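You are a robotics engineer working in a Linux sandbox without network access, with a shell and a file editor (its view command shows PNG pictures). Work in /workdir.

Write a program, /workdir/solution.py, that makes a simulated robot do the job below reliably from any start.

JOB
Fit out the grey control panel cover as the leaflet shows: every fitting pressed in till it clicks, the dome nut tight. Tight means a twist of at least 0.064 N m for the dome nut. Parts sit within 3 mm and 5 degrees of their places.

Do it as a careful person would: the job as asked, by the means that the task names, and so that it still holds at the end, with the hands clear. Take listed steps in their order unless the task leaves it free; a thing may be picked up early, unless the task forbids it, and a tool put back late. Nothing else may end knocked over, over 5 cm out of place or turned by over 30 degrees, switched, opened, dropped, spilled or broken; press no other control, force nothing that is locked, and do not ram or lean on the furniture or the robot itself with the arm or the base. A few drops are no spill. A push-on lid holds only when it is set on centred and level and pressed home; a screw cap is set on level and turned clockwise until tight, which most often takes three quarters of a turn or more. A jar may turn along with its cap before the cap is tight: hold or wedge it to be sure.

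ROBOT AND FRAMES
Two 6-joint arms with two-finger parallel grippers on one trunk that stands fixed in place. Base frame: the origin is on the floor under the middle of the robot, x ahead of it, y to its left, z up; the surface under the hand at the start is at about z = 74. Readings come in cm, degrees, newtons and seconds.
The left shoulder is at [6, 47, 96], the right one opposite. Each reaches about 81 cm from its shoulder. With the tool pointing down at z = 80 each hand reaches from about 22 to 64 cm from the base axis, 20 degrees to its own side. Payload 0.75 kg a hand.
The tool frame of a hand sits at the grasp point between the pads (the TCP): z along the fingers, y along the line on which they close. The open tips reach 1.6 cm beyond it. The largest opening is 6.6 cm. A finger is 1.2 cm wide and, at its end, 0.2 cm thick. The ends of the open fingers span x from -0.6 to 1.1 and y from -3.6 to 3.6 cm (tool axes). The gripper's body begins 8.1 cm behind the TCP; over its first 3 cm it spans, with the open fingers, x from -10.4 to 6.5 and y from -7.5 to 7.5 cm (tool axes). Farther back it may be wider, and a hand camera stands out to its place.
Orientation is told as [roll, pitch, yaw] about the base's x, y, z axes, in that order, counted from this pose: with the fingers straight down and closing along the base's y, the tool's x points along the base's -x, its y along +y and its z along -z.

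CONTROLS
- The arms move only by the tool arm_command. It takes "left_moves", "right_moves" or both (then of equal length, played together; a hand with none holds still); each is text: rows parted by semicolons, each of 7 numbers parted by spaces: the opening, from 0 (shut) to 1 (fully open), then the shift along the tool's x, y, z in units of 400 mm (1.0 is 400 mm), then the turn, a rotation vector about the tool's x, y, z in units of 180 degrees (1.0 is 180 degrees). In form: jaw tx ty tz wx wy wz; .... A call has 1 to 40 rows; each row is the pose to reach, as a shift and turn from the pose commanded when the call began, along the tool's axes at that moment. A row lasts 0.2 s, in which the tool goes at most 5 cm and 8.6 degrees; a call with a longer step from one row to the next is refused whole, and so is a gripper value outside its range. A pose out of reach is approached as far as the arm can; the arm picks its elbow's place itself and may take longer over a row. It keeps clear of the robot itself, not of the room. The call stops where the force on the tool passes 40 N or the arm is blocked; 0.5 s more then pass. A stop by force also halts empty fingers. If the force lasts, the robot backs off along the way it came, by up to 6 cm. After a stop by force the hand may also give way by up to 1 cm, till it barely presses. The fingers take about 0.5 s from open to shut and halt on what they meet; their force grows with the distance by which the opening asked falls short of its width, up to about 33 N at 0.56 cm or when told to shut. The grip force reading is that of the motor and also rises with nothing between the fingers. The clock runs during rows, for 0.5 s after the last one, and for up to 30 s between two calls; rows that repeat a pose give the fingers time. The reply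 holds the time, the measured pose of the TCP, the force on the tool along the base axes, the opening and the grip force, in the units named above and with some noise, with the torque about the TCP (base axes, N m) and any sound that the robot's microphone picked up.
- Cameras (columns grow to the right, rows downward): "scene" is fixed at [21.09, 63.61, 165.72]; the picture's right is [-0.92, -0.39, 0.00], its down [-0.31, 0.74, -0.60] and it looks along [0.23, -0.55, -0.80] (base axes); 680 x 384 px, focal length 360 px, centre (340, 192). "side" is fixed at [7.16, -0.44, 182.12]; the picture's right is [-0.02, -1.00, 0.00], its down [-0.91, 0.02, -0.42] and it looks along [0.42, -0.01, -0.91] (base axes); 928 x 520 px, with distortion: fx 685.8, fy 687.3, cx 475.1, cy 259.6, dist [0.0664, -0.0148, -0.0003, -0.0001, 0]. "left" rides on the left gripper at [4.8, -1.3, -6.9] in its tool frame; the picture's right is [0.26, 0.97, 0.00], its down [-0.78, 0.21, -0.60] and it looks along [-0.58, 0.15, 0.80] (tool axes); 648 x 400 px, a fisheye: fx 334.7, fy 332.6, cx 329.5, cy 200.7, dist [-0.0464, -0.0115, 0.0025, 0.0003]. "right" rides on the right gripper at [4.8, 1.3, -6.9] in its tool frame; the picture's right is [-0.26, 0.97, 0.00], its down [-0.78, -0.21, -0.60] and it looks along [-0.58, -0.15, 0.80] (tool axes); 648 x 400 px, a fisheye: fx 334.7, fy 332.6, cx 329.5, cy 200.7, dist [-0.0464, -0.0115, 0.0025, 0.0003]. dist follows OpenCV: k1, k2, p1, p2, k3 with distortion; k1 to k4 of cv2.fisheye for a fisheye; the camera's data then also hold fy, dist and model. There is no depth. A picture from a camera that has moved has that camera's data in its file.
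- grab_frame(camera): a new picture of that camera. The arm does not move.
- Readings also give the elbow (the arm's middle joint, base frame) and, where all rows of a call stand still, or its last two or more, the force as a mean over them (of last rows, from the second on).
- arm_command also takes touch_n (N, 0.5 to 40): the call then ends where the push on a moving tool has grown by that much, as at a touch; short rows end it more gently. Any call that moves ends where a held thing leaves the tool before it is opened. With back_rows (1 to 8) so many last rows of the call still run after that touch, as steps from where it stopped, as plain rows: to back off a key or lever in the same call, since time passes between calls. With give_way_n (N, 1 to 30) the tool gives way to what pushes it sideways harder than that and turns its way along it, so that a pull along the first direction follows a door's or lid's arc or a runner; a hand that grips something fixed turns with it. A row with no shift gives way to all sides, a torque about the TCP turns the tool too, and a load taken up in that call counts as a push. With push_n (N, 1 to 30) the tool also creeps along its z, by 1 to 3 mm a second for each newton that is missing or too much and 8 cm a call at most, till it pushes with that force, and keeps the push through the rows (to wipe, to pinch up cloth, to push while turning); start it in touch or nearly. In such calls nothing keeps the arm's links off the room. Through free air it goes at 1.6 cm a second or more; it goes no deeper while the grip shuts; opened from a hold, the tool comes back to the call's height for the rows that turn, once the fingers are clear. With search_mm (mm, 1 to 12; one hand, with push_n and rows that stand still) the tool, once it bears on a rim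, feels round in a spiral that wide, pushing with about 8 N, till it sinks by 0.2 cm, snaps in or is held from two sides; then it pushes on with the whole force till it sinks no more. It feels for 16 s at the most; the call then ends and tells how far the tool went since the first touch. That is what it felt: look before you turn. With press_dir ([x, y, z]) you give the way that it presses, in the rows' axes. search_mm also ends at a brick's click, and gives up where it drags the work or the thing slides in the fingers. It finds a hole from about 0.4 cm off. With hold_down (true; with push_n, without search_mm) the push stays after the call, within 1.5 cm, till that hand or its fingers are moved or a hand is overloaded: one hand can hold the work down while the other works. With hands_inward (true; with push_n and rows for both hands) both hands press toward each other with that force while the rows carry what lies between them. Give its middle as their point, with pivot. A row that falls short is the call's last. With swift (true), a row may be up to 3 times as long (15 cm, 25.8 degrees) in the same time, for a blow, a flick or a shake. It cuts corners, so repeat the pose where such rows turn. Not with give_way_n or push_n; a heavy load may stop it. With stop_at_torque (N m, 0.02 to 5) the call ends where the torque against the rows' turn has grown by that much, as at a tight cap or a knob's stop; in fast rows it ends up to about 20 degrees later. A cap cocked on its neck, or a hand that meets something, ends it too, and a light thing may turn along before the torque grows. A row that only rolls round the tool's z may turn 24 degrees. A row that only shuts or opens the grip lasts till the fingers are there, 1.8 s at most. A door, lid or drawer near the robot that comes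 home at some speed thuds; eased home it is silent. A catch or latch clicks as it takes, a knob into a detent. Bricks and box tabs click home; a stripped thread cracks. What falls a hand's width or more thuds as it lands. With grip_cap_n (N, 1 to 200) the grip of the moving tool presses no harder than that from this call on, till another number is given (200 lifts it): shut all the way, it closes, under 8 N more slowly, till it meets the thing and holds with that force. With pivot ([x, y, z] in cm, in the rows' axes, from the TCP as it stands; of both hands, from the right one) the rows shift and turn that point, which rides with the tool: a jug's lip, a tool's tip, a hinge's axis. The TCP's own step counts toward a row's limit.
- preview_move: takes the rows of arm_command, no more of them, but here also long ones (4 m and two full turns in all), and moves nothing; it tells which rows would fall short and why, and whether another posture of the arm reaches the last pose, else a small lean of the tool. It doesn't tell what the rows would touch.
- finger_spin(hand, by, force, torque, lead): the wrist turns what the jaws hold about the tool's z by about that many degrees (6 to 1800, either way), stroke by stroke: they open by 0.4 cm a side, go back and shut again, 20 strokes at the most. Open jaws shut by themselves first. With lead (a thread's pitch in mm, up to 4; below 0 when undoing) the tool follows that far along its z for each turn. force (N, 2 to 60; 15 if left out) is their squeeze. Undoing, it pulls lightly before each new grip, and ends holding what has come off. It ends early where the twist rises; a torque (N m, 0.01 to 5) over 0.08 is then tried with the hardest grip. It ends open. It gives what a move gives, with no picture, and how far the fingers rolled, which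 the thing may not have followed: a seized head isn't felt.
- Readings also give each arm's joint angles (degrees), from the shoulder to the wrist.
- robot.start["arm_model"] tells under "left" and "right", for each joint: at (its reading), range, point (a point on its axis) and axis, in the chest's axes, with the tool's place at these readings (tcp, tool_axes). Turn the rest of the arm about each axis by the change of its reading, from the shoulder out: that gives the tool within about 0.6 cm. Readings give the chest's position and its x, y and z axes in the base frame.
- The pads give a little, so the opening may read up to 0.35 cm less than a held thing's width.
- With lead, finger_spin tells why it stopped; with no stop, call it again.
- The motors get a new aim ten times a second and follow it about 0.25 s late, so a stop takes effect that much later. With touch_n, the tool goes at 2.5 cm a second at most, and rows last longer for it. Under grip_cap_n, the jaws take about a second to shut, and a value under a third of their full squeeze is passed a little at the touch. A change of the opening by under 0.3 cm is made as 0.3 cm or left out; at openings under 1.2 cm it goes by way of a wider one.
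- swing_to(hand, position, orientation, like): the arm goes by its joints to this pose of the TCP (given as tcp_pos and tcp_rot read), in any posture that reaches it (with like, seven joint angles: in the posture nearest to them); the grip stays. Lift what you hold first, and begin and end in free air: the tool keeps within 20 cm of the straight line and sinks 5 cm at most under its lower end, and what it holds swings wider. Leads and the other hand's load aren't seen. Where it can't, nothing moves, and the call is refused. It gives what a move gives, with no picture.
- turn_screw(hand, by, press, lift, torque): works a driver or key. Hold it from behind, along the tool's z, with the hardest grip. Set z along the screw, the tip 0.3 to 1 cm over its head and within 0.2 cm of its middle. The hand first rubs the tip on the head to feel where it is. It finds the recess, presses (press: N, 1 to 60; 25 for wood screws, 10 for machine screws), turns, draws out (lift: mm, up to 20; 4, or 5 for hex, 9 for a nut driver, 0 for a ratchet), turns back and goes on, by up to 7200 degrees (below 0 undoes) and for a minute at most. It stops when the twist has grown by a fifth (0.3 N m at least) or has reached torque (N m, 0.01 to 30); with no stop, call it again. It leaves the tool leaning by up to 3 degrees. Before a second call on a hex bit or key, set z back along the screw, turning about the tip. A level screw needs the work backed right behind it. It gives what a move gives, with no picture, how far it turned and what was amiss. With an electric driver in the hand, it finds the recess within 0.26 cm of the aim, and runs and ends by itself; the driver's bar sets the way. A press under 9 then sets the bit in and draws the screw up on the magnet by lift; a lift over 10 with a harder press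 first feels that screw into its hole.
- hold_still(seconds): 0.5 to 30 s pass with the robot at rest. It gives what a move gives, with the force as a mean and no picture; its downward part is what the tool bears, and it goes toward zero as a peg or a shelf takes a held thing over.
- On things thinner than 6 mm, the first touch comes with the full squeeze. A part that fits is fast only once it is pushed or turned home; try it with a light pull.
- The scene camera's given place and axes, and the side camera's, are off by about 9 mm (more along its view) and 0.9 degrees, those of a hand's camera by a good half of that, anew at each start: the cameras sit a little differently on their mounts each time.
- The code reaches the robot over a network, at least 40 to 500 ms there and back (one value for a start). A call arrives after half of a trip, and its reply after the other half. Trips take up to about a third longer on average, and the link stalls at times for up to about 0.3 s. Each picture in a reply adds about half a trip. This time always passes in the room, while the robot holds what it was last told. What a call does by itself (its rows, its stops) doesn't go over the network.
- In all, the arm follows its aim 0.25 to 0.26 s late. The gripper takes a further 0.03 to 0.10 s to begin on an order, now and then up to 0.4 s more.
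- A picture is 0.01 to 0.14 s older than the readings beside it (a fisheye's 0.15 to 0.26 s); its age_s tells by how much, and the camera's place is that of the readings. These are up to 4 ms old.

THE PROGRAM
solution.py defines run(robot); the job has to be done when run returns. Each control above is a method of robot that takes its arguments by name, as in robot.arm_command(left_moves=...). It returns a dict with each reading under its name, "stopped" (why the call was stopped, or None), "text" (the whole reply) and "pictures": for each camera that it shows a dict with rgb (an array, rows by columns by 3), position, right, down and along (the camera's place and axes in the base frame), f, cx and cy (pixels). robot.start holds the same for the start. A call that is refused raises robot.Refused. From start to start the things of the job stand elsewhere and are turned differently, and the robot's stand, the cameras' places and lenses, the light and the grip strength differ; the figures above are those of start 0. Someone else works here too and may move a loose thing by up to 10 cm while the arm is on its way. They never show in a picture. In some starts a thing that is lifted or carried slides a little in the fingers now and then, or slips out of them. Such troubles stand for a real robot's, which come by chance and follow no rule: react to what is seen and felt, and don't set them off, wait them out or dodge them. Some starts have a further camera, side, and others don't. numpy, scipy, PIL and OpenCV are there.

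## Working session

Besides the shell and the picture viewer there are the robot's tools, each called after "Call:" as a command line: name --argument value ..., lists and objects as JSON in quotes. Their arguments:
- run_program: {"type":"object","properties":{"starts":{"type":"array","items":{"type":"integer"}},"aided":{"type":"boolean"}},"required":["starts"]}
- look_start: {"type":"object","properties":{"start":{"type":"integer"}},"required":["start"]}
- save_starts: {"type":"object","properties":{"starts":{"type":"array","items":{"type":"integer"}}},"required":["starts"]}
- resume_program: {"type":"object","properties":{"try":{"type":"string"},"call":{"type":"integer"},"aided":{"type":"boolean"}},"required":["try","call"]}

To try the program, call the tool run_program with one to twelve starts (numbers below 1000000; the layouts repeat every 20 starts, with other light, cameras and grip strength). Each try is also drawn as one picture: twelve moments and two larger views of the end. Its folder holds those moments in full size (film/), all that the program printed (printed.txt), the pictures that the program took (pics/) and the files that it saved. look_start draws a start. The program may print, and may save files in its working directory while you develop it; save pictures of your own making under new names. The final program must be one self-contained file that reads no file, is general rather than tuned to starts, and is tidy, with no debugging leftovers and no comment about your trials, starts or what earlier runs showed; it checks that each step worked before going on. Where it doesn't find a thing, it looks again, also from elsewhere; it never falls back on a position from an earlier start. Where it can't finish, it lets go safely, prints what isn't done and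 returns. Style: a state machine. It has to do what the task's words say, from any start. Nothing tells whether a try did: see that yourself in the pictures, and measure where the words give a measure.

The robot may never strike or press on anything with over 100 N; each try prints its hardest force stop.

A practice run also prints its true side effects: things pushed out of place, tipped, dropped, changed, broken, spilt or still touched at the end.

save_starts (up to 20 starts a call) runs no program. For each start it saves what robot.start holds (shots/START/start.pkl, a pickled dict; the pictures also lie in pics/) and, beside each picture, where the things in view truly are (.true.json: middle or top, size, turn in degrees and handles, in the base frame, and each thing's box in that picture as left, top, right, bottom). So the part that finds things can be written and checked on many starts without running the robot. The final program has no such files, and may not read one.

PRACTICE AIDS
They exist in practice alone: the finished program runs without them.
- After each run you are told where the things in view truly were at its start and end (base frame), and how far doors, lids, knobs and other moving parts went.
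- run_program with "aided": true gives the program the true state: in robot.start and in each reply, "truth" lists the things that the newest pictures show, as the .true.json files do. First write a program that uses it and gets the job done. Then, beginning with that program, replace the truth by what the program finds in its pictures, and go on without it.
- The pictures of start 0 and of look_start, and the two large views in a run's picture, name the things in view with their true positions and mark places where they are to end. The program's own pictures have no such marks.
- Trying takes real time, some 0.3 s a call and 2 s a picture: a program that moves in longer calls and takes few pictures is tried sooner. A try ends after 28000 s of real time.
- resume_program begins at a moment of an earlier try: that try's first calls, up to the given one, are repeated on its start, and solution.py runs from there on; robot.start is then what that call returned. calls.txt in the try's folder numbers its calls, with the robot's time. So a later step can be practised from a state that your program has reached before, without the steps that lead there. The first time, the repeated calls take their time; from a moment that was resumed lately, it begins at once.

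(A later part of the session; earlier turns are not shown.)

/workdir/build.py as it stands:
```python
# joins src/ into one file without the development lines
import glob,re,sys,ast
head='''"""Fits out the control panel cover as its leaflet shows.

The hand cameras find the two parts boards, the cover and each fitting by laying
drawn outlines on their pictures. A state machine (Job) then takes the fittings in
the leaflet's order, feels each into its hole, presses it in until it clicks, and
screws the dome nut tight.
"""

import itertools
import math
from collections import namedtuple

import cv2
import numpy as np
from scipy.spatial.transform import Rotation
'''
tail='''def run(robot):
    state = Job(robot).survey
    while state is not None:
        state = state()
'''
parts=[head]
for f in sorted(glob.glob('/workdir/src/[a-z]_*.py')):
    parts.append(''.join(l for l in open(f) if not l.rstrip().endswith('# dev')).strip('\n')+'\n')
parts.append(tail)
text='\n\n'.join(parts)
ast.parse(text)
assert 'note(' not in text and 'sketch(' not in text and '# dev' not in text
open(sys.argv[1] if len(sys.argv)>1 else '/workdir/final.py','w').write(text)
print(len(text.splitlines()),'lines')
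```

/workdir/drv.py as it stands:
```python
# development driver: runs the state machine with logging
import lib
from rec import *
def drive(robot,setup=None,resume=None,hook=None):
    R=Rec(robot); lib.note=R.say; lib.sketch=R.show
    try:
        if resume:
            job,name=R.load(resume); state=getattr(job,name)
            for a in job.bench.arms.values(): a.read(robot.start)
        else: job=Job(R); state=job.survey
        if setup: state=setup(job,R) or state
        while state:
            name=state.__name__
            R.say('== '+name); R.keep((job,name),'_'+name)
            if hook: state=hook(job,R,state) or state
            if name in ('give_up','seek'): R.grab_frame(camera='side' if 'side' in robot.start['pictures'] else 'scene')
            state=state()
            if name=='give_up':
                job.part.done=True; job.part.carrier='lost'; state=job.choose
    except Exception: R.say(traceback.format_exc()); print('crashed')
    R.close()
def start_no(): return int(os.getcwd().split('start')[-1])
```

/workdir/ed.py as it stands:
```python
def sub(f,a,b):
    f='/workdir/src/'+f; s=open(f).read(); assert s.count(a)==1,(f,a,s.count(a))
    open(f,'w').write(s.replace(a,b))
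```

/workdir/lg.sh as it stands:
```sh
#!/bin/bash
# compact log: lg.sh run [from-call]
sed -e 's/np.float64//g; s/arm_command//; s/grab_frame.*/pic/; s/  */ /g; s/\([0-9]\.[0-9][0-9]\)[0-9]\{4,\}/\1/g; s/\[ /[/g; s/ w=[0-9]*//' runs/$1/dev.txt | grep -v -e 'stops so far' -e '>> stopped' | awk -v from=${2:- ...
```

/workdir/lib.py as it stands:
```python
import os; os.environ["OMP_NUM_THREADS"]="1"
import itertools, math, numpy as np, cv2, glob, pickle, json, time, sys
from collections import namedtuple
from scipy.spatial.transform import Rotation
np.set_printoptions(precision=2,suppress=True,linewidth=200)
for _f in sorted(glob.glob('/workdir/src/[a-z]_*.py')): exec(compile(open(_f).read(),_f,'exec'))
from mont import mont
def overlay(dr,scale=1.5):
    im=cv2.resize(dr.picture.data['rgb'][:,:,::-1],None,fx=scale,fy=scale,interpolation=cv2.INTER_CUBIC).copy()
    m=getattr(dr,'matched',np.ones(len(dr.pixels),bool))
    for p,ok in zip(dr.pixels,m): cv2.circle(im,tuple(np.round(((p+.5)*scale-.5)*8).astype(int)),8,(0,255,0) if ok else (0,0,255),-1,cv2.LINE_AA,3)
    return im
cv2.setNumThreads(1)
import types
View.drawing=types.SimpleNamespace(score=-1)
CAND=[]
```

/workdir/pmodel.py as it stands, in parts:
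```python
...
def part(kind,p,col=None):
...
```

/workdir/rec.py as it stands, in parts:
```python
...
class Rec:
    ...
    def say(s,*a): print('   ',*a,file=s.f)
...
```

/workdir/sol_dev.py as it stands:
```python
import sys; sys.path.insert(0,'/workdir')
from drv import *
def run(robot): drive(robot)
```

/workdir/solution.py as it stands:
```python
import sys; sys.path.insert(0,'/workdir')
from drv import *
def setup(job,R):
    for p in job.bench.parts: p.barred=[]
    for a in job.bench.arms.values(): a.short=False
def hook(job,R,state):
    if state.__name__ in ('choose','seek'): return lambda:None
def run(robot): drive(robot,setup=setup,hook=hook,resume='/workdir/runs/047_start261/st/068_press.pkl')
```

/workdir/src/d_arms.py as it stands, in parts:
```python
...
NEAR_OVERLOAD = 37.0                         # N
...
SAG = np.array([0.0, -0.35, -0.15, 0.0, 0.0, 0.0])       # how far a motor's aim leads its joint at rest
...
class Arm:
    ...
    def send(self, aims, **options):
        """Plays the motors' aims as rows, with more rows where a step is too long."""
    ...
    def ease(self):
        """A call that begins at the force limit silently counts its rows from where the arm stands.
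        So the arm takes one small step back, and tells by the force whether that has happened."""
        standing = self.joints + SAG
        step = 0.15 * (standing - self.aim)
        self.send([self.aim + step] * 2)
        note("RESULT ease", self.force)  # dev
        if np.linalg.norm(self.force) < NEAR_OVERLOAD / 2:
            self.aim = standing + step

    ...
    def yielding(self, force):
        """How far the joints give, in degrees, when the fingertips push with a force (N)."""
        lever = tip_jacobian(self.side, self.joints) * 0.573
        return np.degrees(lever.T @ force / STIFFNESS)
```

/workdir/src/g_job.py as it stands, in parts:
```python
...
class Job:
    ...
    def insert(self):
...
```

Call:
resume_program --try "047_start261" --call 68

```text
start 261: the program ran to its end; ended at 166 s after 15 calls; force stops 0; side effects: none; picture: runs/049_start261/film.png
truly, at the start (base frame, cm): stop collar middle [47.5, -37.2, 76.2], turned -98.0 degrees; display bezel middle [50.0, 46.8, 76.2], turned -79.0 degrees; vent grille middle [52.0, 36.5, 76.2], turned -79.0 degrees; vent grille middle [57.2, -26.3, 76.2], turned -98.0 degrees; lamp lens middle [50.5, -23.8, 76.4], turned -98.0 degrees; lamp lens middle [45.5, 33.6, 76.4], turned -79.0 degrees; lamp lens middle [44.4, 39.0, 76.4], turned -79.0 degrees; push key middle [40.1, 33.6, 76.2], turned -79.0 degrees; push key middle [45.1, -24.0, 76.2], turned -98.0 degrees; rubber grommet middle [43.0, 45.9, 76.2], turned -79.0 degrees; rubber grommet middle [49.6, -29.7, 76.2], turned -98.0 degrees; cable gland middle [38.4, 39.9, 76.5], turned -79.0 degrees; push rivet middle [35.3, 32.1, 76.0], turned -79.0 degrees; push rivet middle [34.1, 36.9, 76.0],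 turned -79.0 degrees; push rivet middle [40.2, -22.8, 76.0], turned -98.0 degrees; push rivet middle [39.5, -27.7, 76.0], turned -98.0 degrees
truly, at the end (base frame, cm): stop collar middle [47.5, -37.2, 76.2], turned -98.0 degrees; display bezel middle [50.0, 46.7, 76.2], turned -79.0 degrees; vent grille middle [52.0, 36.5, 76.2], turned -79.0 degrees; vent grille middle [57.2, -26.3, 76.2], turned -98.0 degrees; lamp lens middle [50.5, -23.8, 76.4], turned -98.0 degrees; lamp lens middle [45.5, 33.6, 76.4], turned -79.0 degrees; lamp lens middle [44.4, 39.0, 76.4], turned -79.0 degrees; push key middle [40.1, 33.5, 76.2], turned -79.0 degrees; push key middle [45.1, -24.0, 76.2], turned -98.0 degrees; rubber grommet middle [43.0, 45.9, 76.2], turned -79.0 degrees; rubber grommet middle [49.6, -29.7, 76.2], turned -98.0 degrees; cable gland middle [38.4, 39.8, 76.5], turned -79.0 degrees; push rivet middle [61.2, 19.7, 79.1], turned -81.0 degrees; push rivet middle [45.6, 19.8, 79.1], turned -90.0 degrees; push rivet middle [61.0, -9.9, 79.1], turned -78.0 degrees; push rivet middle [39.5, -27.7, 76.0], turned -98.0 degrees
```

```bash
cd /workdir && cp bak/final_045.py solution.py; W=150 ./lg.sh 049_start261
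```

```text
 == press
#69 t=137.1 r rows 5 p[60.08, -10.07, 81.1] F[19.0, 14.1, -1.7] w1.43 g32
 home [-0.05 -0.13 0.13 0.18 -0.06 0.12] [19. 14.1 -1.7]
#70 t=138.7 r rows 4 p[59.98, -10.14, 81.07] F[26.1, 17.9, 6.5] w1.43 g33
 force 12 [60.61 -9.65 79.73] [26.1 17.9 6.5]
#71 t=140.2 r rows 4 p[59.9, -10.21, 81.09] F[14.2, 8.0, 9.2] w1.43 g32
 force 18 [60.52 -9.72 79.74] [14.2 8. 9.2]
#72 t=141.7 r rows 4 p[59.86, -10.24, 81.05] F[26.2, 17.4, 15.2] w1.43 g32
 force 24 [60.47 -9.75 79.7 ] [26.2 17.4 15.2]
#73 t=143.0 r rows 3 p[59.89, -10.21, 81.17] F[-3.9, -3.6, -2.5] w1.43 g32
 == release
#74 t=144.1 r rows 2 p[59.88, -10.23, 81.18] F[-4.6, -3.6, -0.2] w1.43 g32
#75 t=146.3 r rows 2 p[59.85, -10.19, 81.18] F[-3.49, -2.28, -0.97] w2.41 g0
#76 t=147.9 r rows 5 p[59.83, -10.11, 84.21] F[3.3, 2.7, -6.8] w2.41 g0
 RESULT rivet False 1 []
 == push
 PUSH right 4.0 Grasp(heading=190, lean=-35, tip=array([0.49, 0.09, 1.29]), width=0.0, cost=0.0)
#77 t=156.8 r rows 40 p[60.77, -9.9, 83.9] F[19.2, 13.7, -3.9] w0.00 g24
#78 t=158.4 r rows 4 p[60.81, -10.05, 83.27] F[2.94, 2.32, 4.05] w0.00 g23
#79 t=159.7 r rows 2 p[60.79, -9.83, 82.62] F[2.7, 1.9, 4.7] w0.00 g23
 above [0.03 -0.06 0.61]
#80 t=161.4 r rows 5 p[60.82, -9.77, 82.25] F[0.1, 1.3, 5.9] w0.00 g23
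 on [0.06 -0. 0.24] [0.1 1.3 5.9]
#81 t=162.8 r rows 4 p[60.73, -9.87, 82.06] F[17.5, 11.6, 14.8] w0.00 g23
 >> heard: snap
 force 12 [61.08 -9.35 80.56] [17.5 11.6 14.8]
#82 t=164.1 r rows 3 p[60.78, -9.82, 82.11] F[-4.1, -3.3, 6.2] w0.00 g23
#83 t=165.4 r rows 3 p[60.66, -9.69, 83.76] F[0.6, 0.5, -7.7] w0.00 g24
 RESULT pushed rivet True
 == choose
```

```bash
cd /workdir && cat > solution.py <<'E'
import sys; sys.path.insert(0,'/workdir')
from drv import *
def setup(job,R):
    for p in job.bench.parts: p.barred=[]
    arm=job.arm; rest=arm.aim; arm.aim=rest+arm.yielding((0,0,-24)); R.say('start',arm.force,arm.tip)
    arm.ease(); R.say('eased',arm.tip,arm.aim-arm.joints-SAG)
    arm.send([rest+arm.yielding((0,0,-12)),rest,rest]); R.say('rest',arm.tip,arm.aim-arm.joints-SAG,arm.force)
def hook(job,R,state):
    if state.__name__ in ('choose','seek'): return lambda:None
def run(robot): drive(robot,setup=setup,hook=hook,resume='/workdir/runs/047_start261/st/073_release.pkl')
E
```

```text
(no output)
```

Call:
resume_program --try "047_start261" --call 72

```text
start 261: the program ran to its end; ended at 166 s after 12 calls; force stops 0; side effects: none; picture: runs/050_start261/film.png
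truly, at the start (base frame, cm): stop collar middle [47.5, -37.2, 76.2], turned -98.0 degrees; display bezel middle [50.0, 46.8, 76.2], turned -79.0 degrees; vent grille middle [52.0, 36.5, 76.2], turned -79.0 degrees; vent grille middle [57.2, -26.3, 76.2], turned -98.0 degrees; lamp lens middle [50.5, -23.8, 76.4], turned -98.0 degrees; lamp lens middle [45.5, 33.6, 76.4], turned -79.0 degrees; lamp lens middle [44.4, 39.0, 76.4], turned -79.0 degrees; push key middle [40.1, 33.6, 76.2], turned -79.0 degrees; push key middle [45.1, -24.0, 76.2], turned -98.0 degrees; rubber grommet middle [43.0, 45.9, 76.2], turned -79.0 degrees; rubber grommet middle [49.6, -29.7, 76.2], turned -98.0 degrees; cable gland middle [38.4, 39.9, 76.5], turned -79.0 degrees; push rivet middle [35.3, 32.1, 76.0], turned -79.0 degrees; push rivet middle [34.1, 36.9, 76.0], turned -79.0 degrees; push rivet middle [40.2, -22.8, 76.0], turned -98.0 degrees; push rivet middle [39.5, -27.7, 76.0], turned -98.0 degrees
truly, at the end (base frame, cm): stop collar middle [47.5, -37.2, 76.2], turned -98.0 degrees; display bezel middle [50.0, 46.7, 76.2], turned -79.0 degrees; vent grille middle [52.0, 36.5, 76.2], turned -79.0 degrees; vent grille middle [57.2, -26.3, 76.2], turned -98.0 degrees; lamp lens middle [50.5, -23.8, 76.4], turned -98.0 degrees; lamp lens middle [45.5, 33.6, 76.4], turned -79.0 degrees; lamp lens middle [44.4, 39.0, 76.4], turned -79.0 degrees; push key middle [40.1, 33.5, 76.2], turned -79.0 degrees; push key middle [45.1, -24.0, 76.2], turned -98.0 degrees; rubber grommet middle [43.0, 45.9, 76.2], turned -79.0 degrees; rubber grommet middle [49.6, -29.7, 76.2], turned -98.0 degrees; cable gland middle [38.4, 39.8, 76.5], turned -79.0 degrees; push rivet middle [61.2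, 19.7, 79.1], turned -81.0 degrees; push rivet middle [45.6, 19.8, 79.1], turned -90.0 degrees; push rivet middle [61.1, -9.9, 79.1], turned -79.0 degrees; push rivet middle [39.5, -27.7, 76.0], turned -98.0 degrees
```

```bash
cd /workdir && cp bak/final_045.py solution.py; W=150 ./lg.sh 050_start261
```

```text
 start [30.7 20.8 16.2] [60.45 -9.76 79.67]
#74 t=143.3 r rows 2 p[59.85, -10.21, 81.19] F[-13.1, -9.3, -3.6] w1.43 g32
 RESULT ease [-13.1 -9.3 -3.6]
 eased [60.46 -9.72 79.84] [-0.11 -0.28 -0.41 -0.08 -0.4 0.06]
#75 t=144.6 r rows 3 p[59.83, -10.18, 81.05] F[0.6, 0.2, -1.8] w1.43 g33
 rest [60.47 -9.71 79.71] [0.1 -0.37 -0.08 -0.22 -0.23 0.14] [0.6 0.2 -1.8]
 == release
#76 t=145.8 r rows 2 p[59.86, -10.17, 81.06] F[-0.7, -1.9, 0.6] w1.43 g32
#77 t=147.0 r rows 2 p[59.72, -10.26, 81.02] F[-7.72, -5.65, 0.18] w2.41 g0
#78 t=148.8 r rows 5 p[59.58, -10.32, 83.84] F[1.0, 1.2, -6.3] w2.41 g0
 RESULT rivet False 1 []
 == push
 PUSH right 4.0 Grasp(heading=190, lean=-35, tip=array([0.49, 0.09, 1.29]), width=0.0, cost=0.0)
#79 t=157.6 r rows 40 p[60.58, -9.78, 83.83] F[17.4, 12.3, -4.4] w0.00 g24
#80 t=159.1 r rows 4 p[60.59, -9.83, 83.03] F[2.95, 3.14, 3.7] w0.00 g24
#81 t=160.3 r rows 2 p[60.87, -9.73, 82.72] F[-14.4, -10.7, 2.1] w0.00 g24
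 above [0.11 0.03 0.71]
#82 t=162.0 r rows 5 p[60.83, -9.75, 82.22] F[7.3, 5.6, 6.2] w0.00 g23
 on [0.07 0.01 0.21] [7.3 5.6 6.2]
#83 t=163.5 r rows 4 p[60.68, -9.88, 82.05] F[13.0, 9.3, 15.6] w0.00 g23
 >> heard: snap
 force 12 [61.02 -9.36 80.55] [13. 9.3 15.6]
#84 t=164.8 r rows 3 p[60.76, -9.78, 82.1] F[4.5, 3.4, 7.1] w0.00 g23
#85 t=166.1 r rows 3 p[60.69, -9.8, 83.76] F[0.0, 1.7, -6.8] w0.00 g23
 RESULT pushed rivet True
 == choose
```

```bash
cd /workdir && python3 - <<'E'
from ed import sub
sub('d_arms.py','''        standing = self.joints + SAG
''','''        standing, before = self.joints + SAG, self.force
''')
sub('d_arms.py','''        if np.linalg.norm(self.force) < NEAR_OVERLOAD / 2:
''','''        if self.force @ before < 0.3 * before @ before:
''')
E
ls runs/046_start258/st | grep ^106; cat > solution.py <<'E'
import sys; sys.path.insert(0,'/workdir')
from drv import *
def setup(job,R):
    for p in job.bench.parts: p.barred=[]
def hook(job,R,state):
    if state.__name__=='choose' and job.part.done: return lambda:None
def run(robot): drive(robot,setup=setup,hook=hook,resume='/workdir/runs/046_start258/st/106_approach.pkl')
E
```

```text
106_approach.pkl
106_choose.pkl
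```

Call:
resume_program --try "046_start258" --call 106

```text
start 258: the program ran to its end; ended at 259 s after 36 calls; force stops 0; side effects: none; picture: runs/051_start258/film.png
truly, at the start (base frame, cm): stop collar middle [46.8, -38.9, 76.2], turned -64.0 degrees; display bezel middle [59.0, 44.5, 76.2], turned -103.0 degrees; vent grille middle [56.6, 34.3, 76.2], turned -103.0 degrees; vent grille middle [48.7, -24.4, 76.2], turned -64.0 degrees; lamp lens middle [41.7, -26.2, 76.4], turned -64.0 degrees; lamp lens middle [49.4, 34.4, 76.4], turned -103.0 degrees; lamp lens middle [50.7, 39.8, 76.4], turned -103.0 degrees; push key middle [44.5, 36.6, 76.2], turned -103.0 degrees; push key middle [37.4, -29.4, 76.2], turned -64.0 degrees; rubber grommet middle [52.3, 46.6, 76.2], turned -103.0 degrees; rubber grommet middle [44.4, -31.5, 76.2], turned -64.0 degrees; cable gland middle [45.6, 43.0, 76.5], turned -103.0 degrees; push rivet middle [39.5, 37.3, 76.0], turned -103.0 degrees; push rivet middle [40.5, 42.2, 76.0], turned -103.0 degrees; push rivet middle [32.7, -31.1, 76.0], turned -64.0 degrees; push rivet middle [34.9, -35.6, 76.0], turned -64.0 degrees
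truly, at the end (base frame, cm): stop collar middle [46.8, -38.9, 76.2], turned -64.0 degrees; display bezel middle [59.0, 44.5, 76.2], turned -103.0 degrees; vent grille middle [56.6, 34.3, 76.2], turned -103.0 degrees; vent grille middle [58.6, -4.6, 79.2], turned -91.0 degrees; lamp lens middle [41.7, -26.1, 76.4], turned -64.0 degrees; lamp lens middle [49.4, 34.4, 76.4], turned -103.0 degrees; lamp lens middle [50.7, 39.8, 76.4], turned -103.0 degrees; push key middle [44.5, 36.6, 76.2], turned -103.0 degrees; push key middle [37.4, -29.4, 76.2], turned -64.0 degrees; rubber grommet middle [52.3, 46.6, 76.2], turned -103.0 degrees; rubber grommet middle [44.3, -31.5, 76.2], turned -64.0 degrees; cable gland middle [45.6, 43.0, 76.5], turned -103.0 degrees; push rivet middle [61.1, 19.7, 79.1], turned -91.0 degrees; push rivet middle [45.5, 19.8, 79.1], turned -130.0 degrees; push rivet middle [61.0, -9.9, 79.1], turned -89.0 degrees; push rivet middle [45.4, -9.8, 79.1], turned -40.0 degrees
The grille can't be reached that way; trying another grasp.
```

```bash
cd /workdir && cp bak/final_045.py solution.py; W=130 ./lg.sh 051_start258 | grep -E "PLAN|RESULT|==|down|peck" | tr '\n' ' '
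```

```text
 == approach  down [0.18 -0.14 3.13]  == rethink  == choose  PLAN grille right 27.0 Grasp(heading=180, lean=-35, tip=(0, 0, 0.48), width=5.6, cost=0.84) 1.4  == approach  down [-0.02 0.05 -0.13]  == grasp  == carry  == aim  == insert  peck [0. 0.] landed [-0.01 0.1 1.02 0.26 0.09 0.73] depth -0.02 Fz 11  == insert  peck [0. -0.05] landed [0.06 -0.07 1.05 0.24 0.09 0.33] depth -0.05 Fz 9  == insert  peck [-0.07 -0.02] landed [-0.19 -0.03 0.5 0.37 0.48 0.22] depth 0.50 Fz 6  == press  == release  RESULT grille True 3 ['snap']  == choose 
```

```bash
cd /workdir && python3 build.py bak/final_052.py && rm -rf bak/src_052 && cp -r src bak/src_052 && cp sol_dev.py solution.py
```

```text
1973 lines
```

Call:
run_program --starts '[262,263,264,265,266,267,268,269,270,271,273,274]'

```text
start 262: the program ran to its end; ended at 1001 s after 549 calls; force stops 3, the hardest at 40 N; side effects: none; picture: runs/052_start262/film.png
truly, at the start (base frame, cm): stop collar middle [54.1, -33.5, 76.2], turned -91.0 degrees; display bezel middle [55.0, 43.3, 76.2], turned -88.0 degrees; vent grille middle [55.4, 32.8, 76.2], turned -88.0 degrees; vent grille middle [62.2, -21.4, 76.2], turned -91.0 degrees; lamp lens middle [55.3, -19.8, 76.4], turned -91.0 degrees; lamp lens middle [48.5, 31.0, 76.4], turned -88.0 degrees; lamp lens middle [48.3, 36.5, 76.4], turned -88.0 degrees; push key middle [43.2, 31.8, 76.2], turned -88.0 degrees; push key middle [50.0, -20.7, 76.2], turned -91.0 degrees; rubber grommet middle [48.0, 43.5, 76.2], turned -88.0 degrees; rubber grommet middle [55.2, -25.8, 76.2], turned -91.0 degrees; cable gland middle [42.5, 38.3, 76.5], turned -88.0 degrees; push rivet middle [38.2, 31.1, 76.0], turned -88.0 degrees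; push rivet middle [37.8, 36.1, 76.0], turned -88.0 degrees; push rivet middle [45.0, -20.2, 76.0], turned -91.0 degrees; push rivet middle [44.9, -25.2, 76.0], turned -91.0 degrees
truly, at the end (base frame, cm): stop collar middle [48.2, -4.0, 79.2], turned -86.0 degrees; display bezel middle [58.8, 5.0, 79.2], turned -90.0 degrees; vent grille middle [58.8, 14.5, 79.2], turned -90.0 degrees; vent grille middle [58.8, -4.5, 79.2], turned -90.0 degrees; lamp lens middle [52.8, 9.5, 79.4], turned -39.0 degrees; lamp lens middle [52.8, 5.0, 79.4], turned -109.0 degrees; lamp lens middle [52.8, 0.5, 79.4], turned -107.0 degrees; push key middle [47.2, 7.6, 79.2], turned -90.0 degrees; push key middle [47.2, 2.3, 79.2], turned -90.0 degrees; rubber grommet middle [53.4, 18.5, 79.3], turned -108.0 degrees; rubber grommet middle [53.4, -8.5, 79.3], turned -73.0 degrees; cable gland middle [48.2, 14.0, 79.6], turned -90.0 degrees; push rivet middle [61.2, 19.8, 79.1], turned -90.0 degrees; push rivet middle [45.6, 19.8, 79.1], turned -100.0 degrees; push rivet middle [61.2, -9.8, 79.1], turned -79.0 degrees; push rivet middle [45.6, -9.8, 79.1], turned -81.0 degrees
All fittings are in and the dome nut is tight.

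start 263: the program ran to its end; ended at 1008 s after 562 calls; force stops 1, the hardest at 40 N; side effects: none; picture: runs/052_start263/film.png
truly, at the start (base frame, cm): stop collar middle [55.8, -36.5, 76.2], turned -83.0 degrees; display bezel middle [59.7, 42.8, 76.2], turned -92.0 degrees; vent grille middle [59.3, 32.3, 76.2], turned -92.0 degrees; vent grille middle [62.3, -23.4, 76.2], turned -83.0 degrees; lamp lens middle [55.2, -22.8, 76.4], turned -83.0 degrees; lamp lens middle [52.3, 31.0, 76.4], turned -92.0 degrees; lamp lens middle [52.5, 36.5, 76.4], turned -92.0 degrees; push key middle [47.0, 32.2, 76.2], turned -92.0 degrees; push key middle [50.1, -24.4, 76.2], turned -83.0 degrees; rubber grommet middle [52.7, 43.5, 76.2], turned -92.0 degrees; rubber grommet middle [55.9, -28.7, 76.2], turned -83.0 degrees; cable gland middle [46.8, 38.7, 76.5], turned -92.0 degrees; push rivet middle [42.0, 31.9, 76.0], turned -92.0 degrees; push rivet middle [42.0, 36.9, 76.0], turned -92.0 degrees; push rivet middle [45.0, -24.5, 76.0], turned -83.0 degrees; push rivet middle [45.6, -29.4, 76.0], turned -83.0 degrees
truly, at the end (base frame, cm): stop collar middle [48.1, -3.9, 79.2], turned -90.0 degrees; display bezel middle [58.7, 5.0, 79.2], turned -90.0 degrees; vent grille middle [58.7, 14.5, 79.2], turned -90.0 degrees; vent grille middle [58.7, -4.5, 79.2], turned -90.0 degrees; lamp lens middle [52.7, 9.5, 79.4], turned -31.0 degrees; lamp lens middle [52.7, 5.0, 79.4], turned -114.0 degrees; lamp lens middle [52.7, 0.5, 79.4], turned -131.0 degrees; push key middle [47.1, 7.6, 79.2], turned -90.0 degrees; push key middle [47.1, 2.5, 79.2], turned -90.0 degrees; rubber grommet middle [53.3, 18.5, 79.3], turned -120.0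 degrees; rubber grommet middle [53.3, -8.5, 79.3], turned -72.0 degrees; cable gland middle [48.1, 14.0, 79.6], turned -90.0 degrees; push rivet middle [61.1, 19.8, 79.1], turned -99.0 degrees; push rivet middle [45.5, 19.8, 79.1], turned -110.0 degrees; push rivet middle [61.1, -9.8, 79.1], turned -59.0 degrees; push rivet middle [45.5, -9.8, 79.1], turned -60.0 degrees
All fittings are in and the dome nut is tight.

start 264: the program ran to its end; ended at 1269 s after 557 calls; force stops 0; side effects: none; picture: runs/052_start264/film.png
truly, at the start (base frame, cm): stop collar middle [50.2, -37.4, 76.2], turned -80.0 degrees; display bezel middle [48.1, 43.9, 76.2], turned -77.0 degrees; vent grille middle [50.4, 33.7, 76.2], turned -77.0 degrees; vent grille middle [55.9, -24.0, 76.2], turned -80.0 degrees; lamp lens middle [48.7, -23.8, 76.4], turned -80.0 degrees; lamp lens middle [43.9, 30.6, 76.4], turned -77.0 degrees; lamp lens middle [42.7, 36.0, 76.4], turned -77.0 degrees; push key middle [38.6, 30.4, 76.2], turned -77.0 degrees; push key middle [43.7, -25.7, 76.2], turned -80.0 degrees; rubber grommet middle [41.2, 42.8, 76.2], turned -77.0 degrees; rubber grommet middle [49.8, -29.7, 76.2], turned -80.0 degrees; cable gland middle [36.7, 36.7, 76.5], turned -77.0 degrees; push rivet middle [33.8, 28.8, 76.0], turned -77.0 degrees; push rivet middle [32.5, 33.7, 76.0], turned -77.0 degrees; push rivet middle [38.7, -26.1, 76.0], turned -80.0 degrees; push rivet middle [39.6, -31.1, 76.0], turned -80.0 degrees
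truly, at the end (base frame, cm): stop collar middle [48.1, -4.0, 79.2], turned -86.0 degrees; display bezel middle [58.7, 5.0, 79.2], turned -90.0 degrees; vent grille middle [58.7, 14.5, 79.2], turned -90.0 degrees; vent grille middle [58.7, -4.5, 79.2], turned -91.0 degrees; lamp lens middle [52.7, 9.5, 79.4], turned -30.0 degrees; lamp lens middle [52.7, 5.0, 79.4], turned -88.0 degrees; lamp lens middle [52.7, 0.5, 79.4], turned -130.0 degrees; push key middle [47.1, 7.6, 79.2], turned -90.0 degrees; push key middle [47.1, 2.4, 79.2], turned -90.0 degrees; rubber grommet middle [53.3, 18.5, 79.3], turned -98.0 degrees; rubber grommet middle [53.3, -8.5, 79.3], turned -72.0 degrees; cable gland middle [48.1, 14.0, 79.6], turned -90.0 degrees; push rivet middle [61.1, 19.8, 79.1], turned -50.0 degrees; push rivet middle [45.5, 19.8, 79.1], turned -88.0 degrees; push rivet middle [61.1, -9.8, 79.1], turned -60.0 degrees; push rivet middle [45.5, -9.8, 79.1], turned -60.0 degrees
All fittings are in and the dome nut is tight.

start 265: the program ran to its end; ended at 1038 s after 574 calls; force stops 1, the hardest at 40 N; side effects: none; picture: runs/052_start265/film.png
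truly, at the start (base frame, cm): stop collar middle [41.7, -37.6, 76.2], turned -109.0 degrees; display bezel middle [54.0, 43.0, 76.2], turned -86.0 degrees; vent grille middle [54.7, 32.5, 76.2], turned -86.0 degrees; vent grille middle [53.2, -28.7, 76.2], turned -109.0 degrees; lamp lens middle [47.1, -25.0, 76.4], turned -109.0 degrees; lamp lens middle [47.8, 30.5, 76.4], turned -86.0 degrees; lamp lens middle [47.4, 36.0, 76.4], turned -86.0 degrees; push key middle [42.4, 31.1, 76.2], turned -86.0 degrees; push key middle [41.8, -24.2, 76.2], turned -109.0 degrees; rubber grommet middle [46.9, 43.0, 76.2], turned -86.0 degrees; rubber grommet middle [45.2, -30.7, 76.2], turned -109.0 degrees; cable gland middle [41.6, 37.6, 76.5], turned -86.0 degrees; push rivet middle [37.5, 30.3, 76.0], turned -86.0 degrees; push rivet middle [36.9, 35.3, 76.0], turned -86.0 degrees; push rivet middle [37.2, -22.1, 76.0], turned -109.0 degrees; push rivet middle [35.6, -26.9, 76.0], turned -109.0 degrees
truly, at the end (base frame, cm): stop collar middle [48.1, -4.0, 79.2], turned -90.0 degrees; display bezel middle [58.7, 5.0, 79.2], turned -90.0 degrees; vent grille middle [58.7, 14.5, 79.2], turned -90.0 degrees; vent grille middle [58.7, -4.5, 79.2], turned -90.0 degrees; lamp lens middle [52.7, 9.5, 79.4], turned -58.0 degrees; lamp lens middle [52.7, 5.0, 79.4], turned -110.0 degrees; lamp lens middle [52.7, 0.5, 79.4], turned -101.0 degrees; push key middle [47.1, 7.6, 79.2], turned -90.0 degrees; push key middle [47.1, 2.4, 79.2], turned -90.0 degrees; rubber grommet middle [53.3, 18.5, 79.3], turned -109.0 degrees; rubber grommet middle [53.3, -8.5, 79.3], turned -86.0 degrees; cable gland middle [48.1, 14.0, 79.6], turned -90.0 degrees; push rivet middle [61.1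, 19.8, 79.1], turned -109.0 degrees; push rivet middle [45.5, 19.8, 79.1], turned -100.0 degrees; push rivet middle [61.1, -9.8, 79.1], turned -94.0 degrees; push rivet middle [45.5, -9.8, 79.1], turned -99.0 degrees
The nut isn't where it was; looking for it.
All fittings are in and the dome nut is tight.

start 266: the program ran to its end; ended at 1195 s after 568 calls; force stops 0; side effects: none; picture: runs/052_start266/film.png
truly, at the start (base frame, cm): stop collar middle [52.0, -35.9, 76.2], turned -91.0 degrees; display bezel middle [55.4, 46.9, 76.2], turned -77.0 degrees; vent grille middle [57.7, 36.6, 76.2], turned -77.0 degrees; vent grille middle [60.2, -23.9, 76.2], turned -91.0 degrees; lamp lens middle [53.3, -22.2, 76.4], turned -91.0 degrees; lamp lens middle [51.2, 33.7, 76.4], turned -77.0 degrees; lamp lens middle [50.0, 39.0, 76.4], turned -77.0 degrees; push key middle [45.8, 33.5, 76.2], turned -77.0 degrees; push key middle [47.9, -23.1, 76.2], turned -91.0 degrees; rubber grommet middle [48.5, 45.9, 76.2], turned -77.0 degrees; rubber grommet middle [53.1, -28.2, 76.2], turned -91.0 degrees; cable gland middle [44.0, 39.8, 76.5], turned -77.0 degrees; push rivet middle [41.0, 31.9, 76.0], turned -77.0 degrees; push rivet middle [39.7, 36.8, 76.0], turned -77.0 degrees; push rivet middle [43.0, -22.5, 76.0], turned -91.0 degrees; push rivet middle [42.8, -27.5, 76.0], turned -91.0 degrees
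truly, at the end (base frame, cm): stop collar middle [48.1, -3.9, 79.2], turned -88.0 degrees; display bezel middle [58.7, 5.0, 79.2], turned -90.0 degrees; vent grille middle [58.7, 14.5, 79.2], turned -90.0 degrees; vent grille middle [58.7, -4.5, 79.2], turned -91.0 degrees; lamp lens middle [52.7, 9.5, 79.4], turned -42.0 degrees; lamp lens middle [52.7, 5.0, 79.4], turned -102.0 degrees; lamp lens middle [52.7, 0.5, 79.4], turned -129.0 degrees; push key middle [47.1, 7.7, 79.2], turned -90.0 degrees; push key middle [47.1, 2.4, 79.3], turned -90.0 degrees; rubber grommet middle [53.3, 18.5, 79.3], turned -109.0 degrees; rubber grommet middle [53.3, -8.5, 79.3], turned -72.0 degrees; cable gland middle [48.1, 14.1, 79.5], turned -90.0 degrees; push rivet middle [61.1, 19.8, 79.1], turned -80.0 degrees; push rivet middle [45.5, 19.9, 79.1], turned -99.0 degrees; push rivet middle [61.1, -9.8, 79.1], turned -70.0 degrees; push rivet middle [45.5, -9.7, 79.1], turned -79.0 degrees
The gland has sprung out; pressing it in again.
All fittings are in and the dome nut is tight.

start 267: the program ran to its end; ended at 1051 s after 565 calls; force stops 0; side effects: none; picture: runs/052_start267/film.png
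truly, at the start (base frame, cm): stop collar middle [59.8, -36.8, 76.2], turned -93.0 degrees; display bezel middle [59.3, 42.1, 76.2], turned -92.0 degrees; vent grille middle [59.0, 31.6, 76.2], turned -92.0 degrees; vent grille middle [68.5, -25.1, 76.2], turned -93.0 degrees; lamp lens middle [61.6, -23.2, 76.4], turned -93.0 degrees; lamp lens middle [51.9, 30.3, 76.4], turned -92.0 degrees; lamp lens middle [52.1, 35.8, 76.4], turned -92.0 degrees; push key middle [46.7, 31.5, 76.2], turned -92.0 degrees; push key middle [56.2, -23.9, 76.2], turned -93.0 degrees; rubber grommet middle [52.3, 42.8, 76.2], turned -92.0 degrees; rubber grommet middle [61.2, -29.2, 76.2], turned -93.0 degrees; cable gland middle [46.4, 38.0, 76.5], turned -92.0 degrees; push rivet middle [41.6, 31.1, 76.0], turned -92.0 degrees; push rivet middle [41.6, 36.1, 76.0], turned -92.0 degrees; push rivet middle [51.2, -23.1, 76.0], turned -93.0 degrees; push rivet middle [51.0, -28.1, 76.0], turned -93.0 degrees
truly, at the end (base frame, cm): stop collar middle [48.1, -3.9, 79.2], turned -84.0 degrees; display bezel middle [58.7, 5.0, 79.2], turned -90.0 degrees; vent grille middle [58.7, 14.5, 79.2], turned -90.0 degrees; vent grille middle [58.7, -4.5, 79.2], turned -90.0 degrees; lamp lens middle [52.7, 9.6, 79.4], turned -40.0 degrees; lamp lens middle [52.7, 5.1, 79.4], turned -110.0 degrees; lamp lens middle [52.7, 0.6, 79.4], turned -130.0 degrees; push key middle [47.1, 7.7, 79.2], turned -90.0 degrees; push key middle [47.1, 2.5, 79.2], turned -90.0 degrees; rubber grommet middle [53.3, 18.6, 79.3], turned -120.0 degrees; rubber grommet middle [53.3, -8.4, 79.3], turned -73.0 degrees; cable gland middle [48.1, 14.1, 79.6], turned -90.0 degrees; push rivet middle [61.1, 19.8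, 79.1], turned -100.0 degrees; push rivet middle [45.5, 19.9, 79.1], turned -110.0 degrees; push rivet middle [61.1, -9.8, 79.1], turned -79.0 degrees; push rivet middle [45.5, -9.7, 79.1], turned -70.0 degrees
All fittings are in and the dome nut is tight.

start 268: the program ran to its end; ended at 1123 s after 573 calls; force stops 0; side effects: none; picture: runs/052_start268/film.png
truly, at the start (base frame, cm): stop collar middle [55.9, -39.2, 76.2], turned -79.0 degrees; display bezel middle [63.9, 45.3, 76.2], turned -87.0 degrees; vent grille middle [64.5, 34.8, 76.2], turned -87.0 degrees; vent grille middle [61.4, -25.7, 76.2], turned -79.0 degrees; lamp lens middle [54.3, -25.5, 76.4], turned -79.0 degrees; lamp lens middle [57.6, 32.9, 76.4], turned -87.0 degrees; lamp lens middle [57.3, 38.4, 76.4], turned -87.0 degrees; push key middle [52.3, 33.6, 76.2], turned -87.0 degrees; push key middle [49.3, -27.5, 76.2], turned -79.0 degrees; rubber grommet middle [56.9, 45.4, 76.2], turned -87.0 degrees; rubber grommet middle [55.4, -31.4, 76.2], turned -79.0 degrees; cable gland middle [51.5, 40.1, 76.5], turned -87.0 degrees; push rivet middle [47.3, 32.8, 76.0], turned -87.0 degrees; push rivet middle [46.8, 37.8, 76.0], turned -87.0 degrees; push rivet middle [44.2, -28.0, 76.0], turned -79.0 degrees; push rivet middle [45.2, -32.9, 76.0], turned -79.0 degrees
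truly, at the end (base frame, cm): stop collar middle [48.1, -3.9, 79.2], turned -88.0 degrees; display bezel middle [58.7, 5.0, 79.2], turned -90.0 degrees; vent grille middle [58.7, 14.5, 79.2], turned -90.0 degrees; vent grille middle [58.7, -4.5, 79.2], turned -90.0 degrees; lamp lens middle [52.7, 9.5, 79.4], turned -18.0 degrees; lamp lens middle [52.7, 5.0, 79.4], turned -109.0 degrees; lamp lens middle [52.7, 0.5, 79.4], turned -120.0 degrees; push key middle [47.1, 7.6, 79.2], turned -89.0 degrees; push key middle [47.1, 2.5, 79.2], turned -90.0 degrees; rubber grommet middle [53.3, 18.5, 79.3], turned -119.0 degrees; rubber grommet middle [53.3, -8.5, 79.3], turned -60.0 degrees; cable gland middle [48.1, 14.0, 79.5], turned -90.0 degrees; push rivet middle [61.1, 19.8, 79.1], turned -89.0 degrees; push rivet middle [45.5, 19.8, 79.1], turned -109.0 degrees; push rivet middle [61.1, -9.8, 79.1], turned -40.0 degrees; push rivet middle [45.5, -9.8, 79.1], turned -60.0 degrees
The gland has sprung out; pressing it in again.
All fittings are in and the dome nut is tight.

start 269: the program ran to its end; ended at 1215 s after 583 calls; force stops 0; side effects: none; picture: runs/052_start269/film.png
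truly, at the start (base frame, cm): stop collar middle [56.6, -40.3, 76.2], turned -84.0 degrees; display bezel middle [51.3, 49.9, 76.2], turned -61.0 degrees; vent grille middle [56.3, 40.7, 76.2], turned -61.0 degrees; vent grille middle [63.4, -27.4, 76.2], turned -84.0 degrees; lamp lens middle [56.2, -26.6, 76.4], turned -84.0 degrees; lamp lens middle [50.9, 36.0, 76.4], turned -61.0 degrees; lamp lens middle [48.3, 40.9, 76.4], turned -61.0 degrees; push key middle [45.8, 34.4, 76.2], turned -61.0 degrees; push key middle [51.1, -28.1, 76.2], turned -84.0 degrees; rubber grommet middle [44.9, 47.0, 76.2], turned -61.0 degrees; rubber grommet middle [56.8, -32.5, 76.2], turned -84.0 degrees; cable gland middle [42.3, 39.9, 76.5], turned -61.0 degrees; push rivet middle [41.6, 31.5, 76.0], turned -61.0 degrees; push rivet middle [39.1, 35.8, 76.0], turned -61.0 degrees; push rivet middle [46.0, -28.1, 76.0], turned -84.0 degrees; push rivet middle [46.5, -33.1, 76.0], turned -84.0 degrees
truly, at the end (base frame, cm): stop collar middle [48.1, -3.9, 79.2], turned -86.0 degrees; display bezel middle [58.7, 5.1, 79.2], turned -90.0 degrees; vent grille middle [58.7, 14.6, 79.2], turned -90.0 degrees; vent grille middle [58.7, -4.4, 79.2], turned -91.0 degrees; lamp lens middle [52.7, 9.6, 79.4], turned -31.0 degrees; lamp lens middle [52.7, 5.1, 79.4], turned -90.0 degrees; lamp lens middle [52.7, 0.6, 79.4], turned -83.0 degrees; push key middle [47.1, 7.7, 79.2], turned -90.0 degrees; push key middle [47.1, 2.4, 79.3], turned -90.0 degrees; rubber grommet middle [53.3, 18.6, 79.3], turned -97.0 degrees; rubber grommet middle [53.2, -8.4, 79.3], turned -63.0 degrees; cable gland middle [48.0, 14.1, 79.5], turned -90.0 degrees; push rivet middle [61.1, 19.9,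 79.1], turned -70.0 degrees; push rivet middle [45.5, 19.9, 79.1], turned -80.0 degrees; push rivet middle [61.0, -9.7, 79.1], turned -60.0 degrees; push rivet middle [45.4, -9.7, 79.1], turned -60.0 degrees
The gland has sprung out; pressing it in again.
All fittings are in and the dome nut is tight.

start 270: the program ran to its end; ended at 1230 s after 611 calls; force stops 1, the hardest at 40 N; side effects: none; picture: runs/052_start270/film.png
truly, at the start (base frame, cm): stop collar middle [62.7, -39.2, 76.2], turned -91.0 degrees; display bezel middle [51.2, 50.6, 76.2], turned -65.0 degrees; vent grille middle [55.7, 41.1, 76.2], turned -65.0 degrees; vent grille middle [70.9, -27.1, 76.2], turned -91.0 degrees; lamp lens middle [63.9, -25.5, 76.4], turned -91.0 degrees; lamp lens middle [50.0, 36.7, 76.4], turned -65.0 degrees; lamp lens middle [47.6, 41.7, 76.4], turned -65.0 degrees; push key middle [44.8, 35.3, 76.2], turned -65.0 degrees; push key middle [58.6, -26.4, 76.2], turned -91.0 degrees; rubber grommet middle [44.6, 48.0, 76.2], turned -65.0 degrees; rubber grommet middle [63.8, -31.5, 76.2], turned -91.0 degrees; cable gland middle [41.6, 41.0, 76.5], turned -65.0 degrees; push rivet middle [40.5, 32.7, 76.0], turned -65.0 degrees; push rivet middle [38.1, 37.2, 76.0], turned -65.0 degrees; push rivet middle [53.6, -25.9, 76.0], turned -91.0 degrees; push rivet middle [53.5, -30.9, 76.0], turned -91.0 degrees
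truly, at the end (base frame, cm): stop collar middle [48.0, -3.9, 79.2], turned -88.0 degrees; display bezel middle [58.6, 5.1, 79.2], turned -90.0 degrees; vent grille middle [58.6, 14.6, 79.2], turned -90.0 degrees; vent grille middle [58.6, -4.4, 79.2], turned -90.0 degrees; lamp lens middle [52.6, 9.6, 79.4], turned -30.0 degrees; lamp lens middle [52.6, 5.1, 79.4], turned -91.0 degrees; lamp lens middle [52.6, 0.6, 79.4], turned -120.0 degrees; push key middle [47.0, 7.6, 79.2], turned -90.0 degrees; push key middle [47.0, 2.4, 79.2], turned -90.0 degrees; rubber grommet middle [53.2, 18.6, 79.3], turned -97.0 degrees; rubber grommet middle [53.2, -8.4, 79.3], turned -70.0 degrees; cable gland middle [48.0, 14.1, 79.5], turned -90.0 degrees; push rivet middle [61.0, 19.9, 79.1], turned -68.0 degrees; push rivet middle [45.4, 19.9, 79.1], turned -78.0 degrees; push rivet middle [61.0, -9.7, 79.1], turned -78.0 degrees; push rivet middle [45.4, -9.7, 79.1], turned -70.0 degrees
The gland has sprung out; pressing it in again.
All fittings are in and the dome nut is tight.

start 271: the program ran to its end; ended at 1149 s after 604 calls; force stops 0; side effects: none; picture: runs/052_start271/film.png
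truly, at the start (base frame, cm): stop collar middle [44.0, -35.3, 76.2], turned -96.0 degrees; display bezel middle [56.0, 44.4, 76.2], turned -106.0 degrees; vent grille middle [53.1, 34.3, 76.2], turned -106.0 degrees; vent grille middle [53.2, -24.0, 76.2], turned -96.0 degrees; lamp lens middle [46.4, -21.8, 76.4], turned -96.0 degrees; lamp lens middle [46.0, 34.8, 76.4], turned -106.0 degrees; lamp lens middle [47.5, 40.1, 76.4], turned -106.0 degrees; push key middle [41.2, 37.2, 76.2], turned -106.0 degrees; push key middle [41.0, -22.3, 76.2], turned -96.0 degrees; rubber grommet middle [49.4, 46.8, 76.2], turned -106.0 degrees; rubber grommet middle [45.8, -27.8, 76.2], turned -96.0 degrees; cable gland middle [42.6, 43.5, 76.5], turned -106.0 degrees; push rivet middle [36.2, 38.1, 76.0], turned -106.0 degrees; push rivet middle [37.4, 42.9, 76.0], turned -106.0 degrees; push rivet middle [36.1, -21.3, 76.0], turned -96.0 degrees; push rivet middle [35.6, -26.2, 76.0], turned -96.0 degrees
truly, at the end (base frame, cm): stop collar middle [48.1, -4.0, 79.2], turned -90.0 degrees; display bezel middle [58.7, 5.0, 79.2], turned -90.0 degrees; vent grille middle [58.7, 14.5, 79.2], turned -90.0 degrees; vent grille middle [58.7, -4.5, 79.2], turned -91.0 degrees; lamp lens middle [52.7, 9.5, 79.4], turned -50.0 degrees; lamp lens middle [52.7, 5.0, 79.4], turned -130.0 degrees; lamp lens middle [52.7, 0.5, 79.4], turned -169.0 degrees; push key middle [47.1, 7.7, 79.2], turned -90.0 degrees; push key middle [47.1, 2.4, 79.2], turned -90.0 degrees; rubber grommet middle [53.3, 18.5, 79.3], turned -143.0 degrees; rubber grommet middle [53.3, -8.5, 79.3], turned -73.0 degrees; cable gland middle [48.1, 14.1, 79.5], turned -90.0 degrees; push rivet middle [61.1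, 19.8, 79.1], turned -81.0 degrees; push rivet middle [45.5, 19.8, 79.1], turned -129.0 degrees; push rivet middle [61.1, -9.8, 79.1], turned -121.0 degrees; push rivet middle [45.5, -9.8, 79.1], turned -91.0 degrees
The gland has sprung out; pressing it in again.
All fittings are in and the dome nut is tight.

start 273: the program ran to its end; ended at 1178 s after 638 calls; force stops 0; side effects: none; picture: runs/052_start273/film.png
truly, at the start (base frame, cm): stop collar middle [55.1, -37.4, 76.2], turned -86.0 degrees; display bezel middle [47.8, 48.3, 76.2], turned -58.0 degrees; vent grille middle [53.3, 39.4, 76.2], turned -58.0 degrees; vent grille middle [62.2, -24.6, 76.2], turned -86.0 degrees; lamp lens middle [55.1, -23.6, 76.4], turned -86.0 degrees; lamp lens middle [48.1, 34.5, 76.4], turned -58.0 degrees; lamp lens middle [45.2, 39.1, 76.4], turned -58.0 degrees; push key middle [43.1, 32.5, 76.2], turned -58.0 degrees; push key middle [49.9, -25.0, 76.2], turned -86.0 degrees; rubber grommet middle [41.6, 45.1, 76.2], turned -58.0 degrees; rubber grommet middle [55.5, -29.6, 76.2], turned -86.0 degrees; cable gland middle [39.3, 37.8, 76.5], turned -58.0 degrees; push rivet middle [39.1, 29.5, 76.0], turned -58.0 degrees; push rivet middle [36.3, 33.6, 76.0], turned -58.0 degrees; push rivet middle [44.8, -24.9, 76.0], turned -86.0 degrees; push rivet middle [45.2, -29.9, 76.0], turned -86.0 degrees
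truly, at the end (base frame, cm): stop collar middle [48.2, -4.0, 79.2], turned -85.0 degrees; display bezel middle [58.8, 5.0, 79.2], turned -90.0 degrees; vent grille middle [58.8, 14.5, 79.2], turned -90.0 degrees; vent grille middle [58.8, -4.5, 79.2], turned -90.0 degrees; lamp lens middle [52.8, 9.5, 79.4], turned -31.0 degrees; lamp lens middle [52.8, 5.0, 79.4], turned -80.0 degrees; lamp lens middle [52.8, 0.5, 79.4], turned -111.0 degrees; push key middle [47.2, 7.6, 79.2], turned -90.0 degrees; push key middle [47.2, 2.4, 79.2], turned -90.0 degrees; rubber grommet middle [53.4, 18.5, 79.3], turned -98.0 degrees; rubber grommet middle [53.4, -8.5, 79.3], turned -73.0 degrees; cable gland middle [48.2, 14.0, 79.5], turned -89.0 degrees; push rivet middle [61.2, 19.8, 79.1], turned -59.0 degrees; push rivet middle [45.6, 19.8, 79.1], turned -71.0 degrees; push rivet middle [61.2, -9.8, 79.1], turned -67.0 degrees; push rivet middle [45.6, -9.8, 79.1], turned -70.0 degrees
The key isn't where it was; looking for it.
The gland has sprung out; pressing it in again.
The gland has sprung out; pressing it in again.
The gland has sprung out; pressing it in again.
All fittings are in and the dome nut is tight.

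start 274: the program ran to its end; ended at 1240 s after 666 calls; force stops 1, the hardest at 43 N; side effects: none; picture: runs/052_start274/film.png
truly, at the start (base frame, cm): stop collar middle [52.2, -37.0, 76.2], turned -86.0 degrees; display bezel middle [59.9, 47.2, 76.2], turned -96.0 degrees; vent grille middle [58.8, 36.8, 76.2], turned -96.0 degrees; vent grille middle [59.4, -24.3, 76.2], turned -86.0 degrees; lamp lens middle [52.3, -23.3, 76.4], turned -86.0 degrees; lamp lens middle [51.7, 36.0, 76.4], turned -96.0 degrees; lamp lens middle [52.3, 41.4, 76.4], turned -96.0 degrees; push key middle [46.5, 37.5, 76.2], turned -96.0 degrees; push key middle [47.1, -24.7, 76.2], turned -86.0 degrees; rubber grommet middle [52.9, 48.4, 76.2], turned -96.0 degrees; rubber grommet middle [52.7, -29.3, 76.2], turned -86.0 degrees; cable gland middle [46.8, 44.0, 76.5], turned -96.0 degrees; push rivet middle [41.5, 37.4, 76.0], turned -96.0 degrees; push rivet middle [41.8, 42.4, 76.0], turned -96.0 degrees; push rivet middle [42.0, -24.5, 76.0], turned -86.0 degrees; push rivet middle [42.4, -29.5, 76.0], turned -86.0 degrees
truly, at the end (base frame, cm): stop collar middle [48.1, -4.0, 79.2], turned -85.0 degrees; display bezel middle [58.7, 5.0, 79.2], turned -90.0 degrees; vent grille middle [58.7, 14.5, 79.2], turned -90.0 degrees; vent grille middle [58.7, -4.5, 79.2], turned -90.0 degrees; lamp lens middle [52.7, 9.5, 79.4], turned -29.0 degrees; lamp lens middle [52.7, 5.0, 79.4], turned -120.0 degrees; lamp lens middle [52.7, 0.5, 79.4], turned -121.0 degrees; push key middle [47.1, 7.7, 79.2], turned -90.0 degrees; push key middle [47.1, 2.4, 79.2], turned -90.0 degrees; rubber grommet middle [53.3, 18.5, 79.3], turned -136.0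 degrees; rubber grommet middle [53.3, -8.5, 79.3], turned -72.0 degrees; cable gland middle [48.1, 14.0, 79.6], turned -92.0 degrees; push rivet middle [61.1, 19.8, 79.1], turned -111.0 degrees; push rivet middle [45.5, 19.8, 79.1], turned -120.0 degrees; push rivet middle [61.1, -9.8, 79.1], turned -102.0 degrees; push rivet middle [45.5, -9.8, 79.1], turned -70.0 degrees
The gland has sprung out; pressing it in again.
The gland has sprung out; pressing it in again.
The gland has sprung out; pressing it in again.
The gland has sprung out; pressing it in again.
The gland has sprung out; pressing it in again.
The gland has sprung out; pressing it in again.
The gland has sprung out; pressing it in again.
All fittings are in and the dome nut is tight.
```

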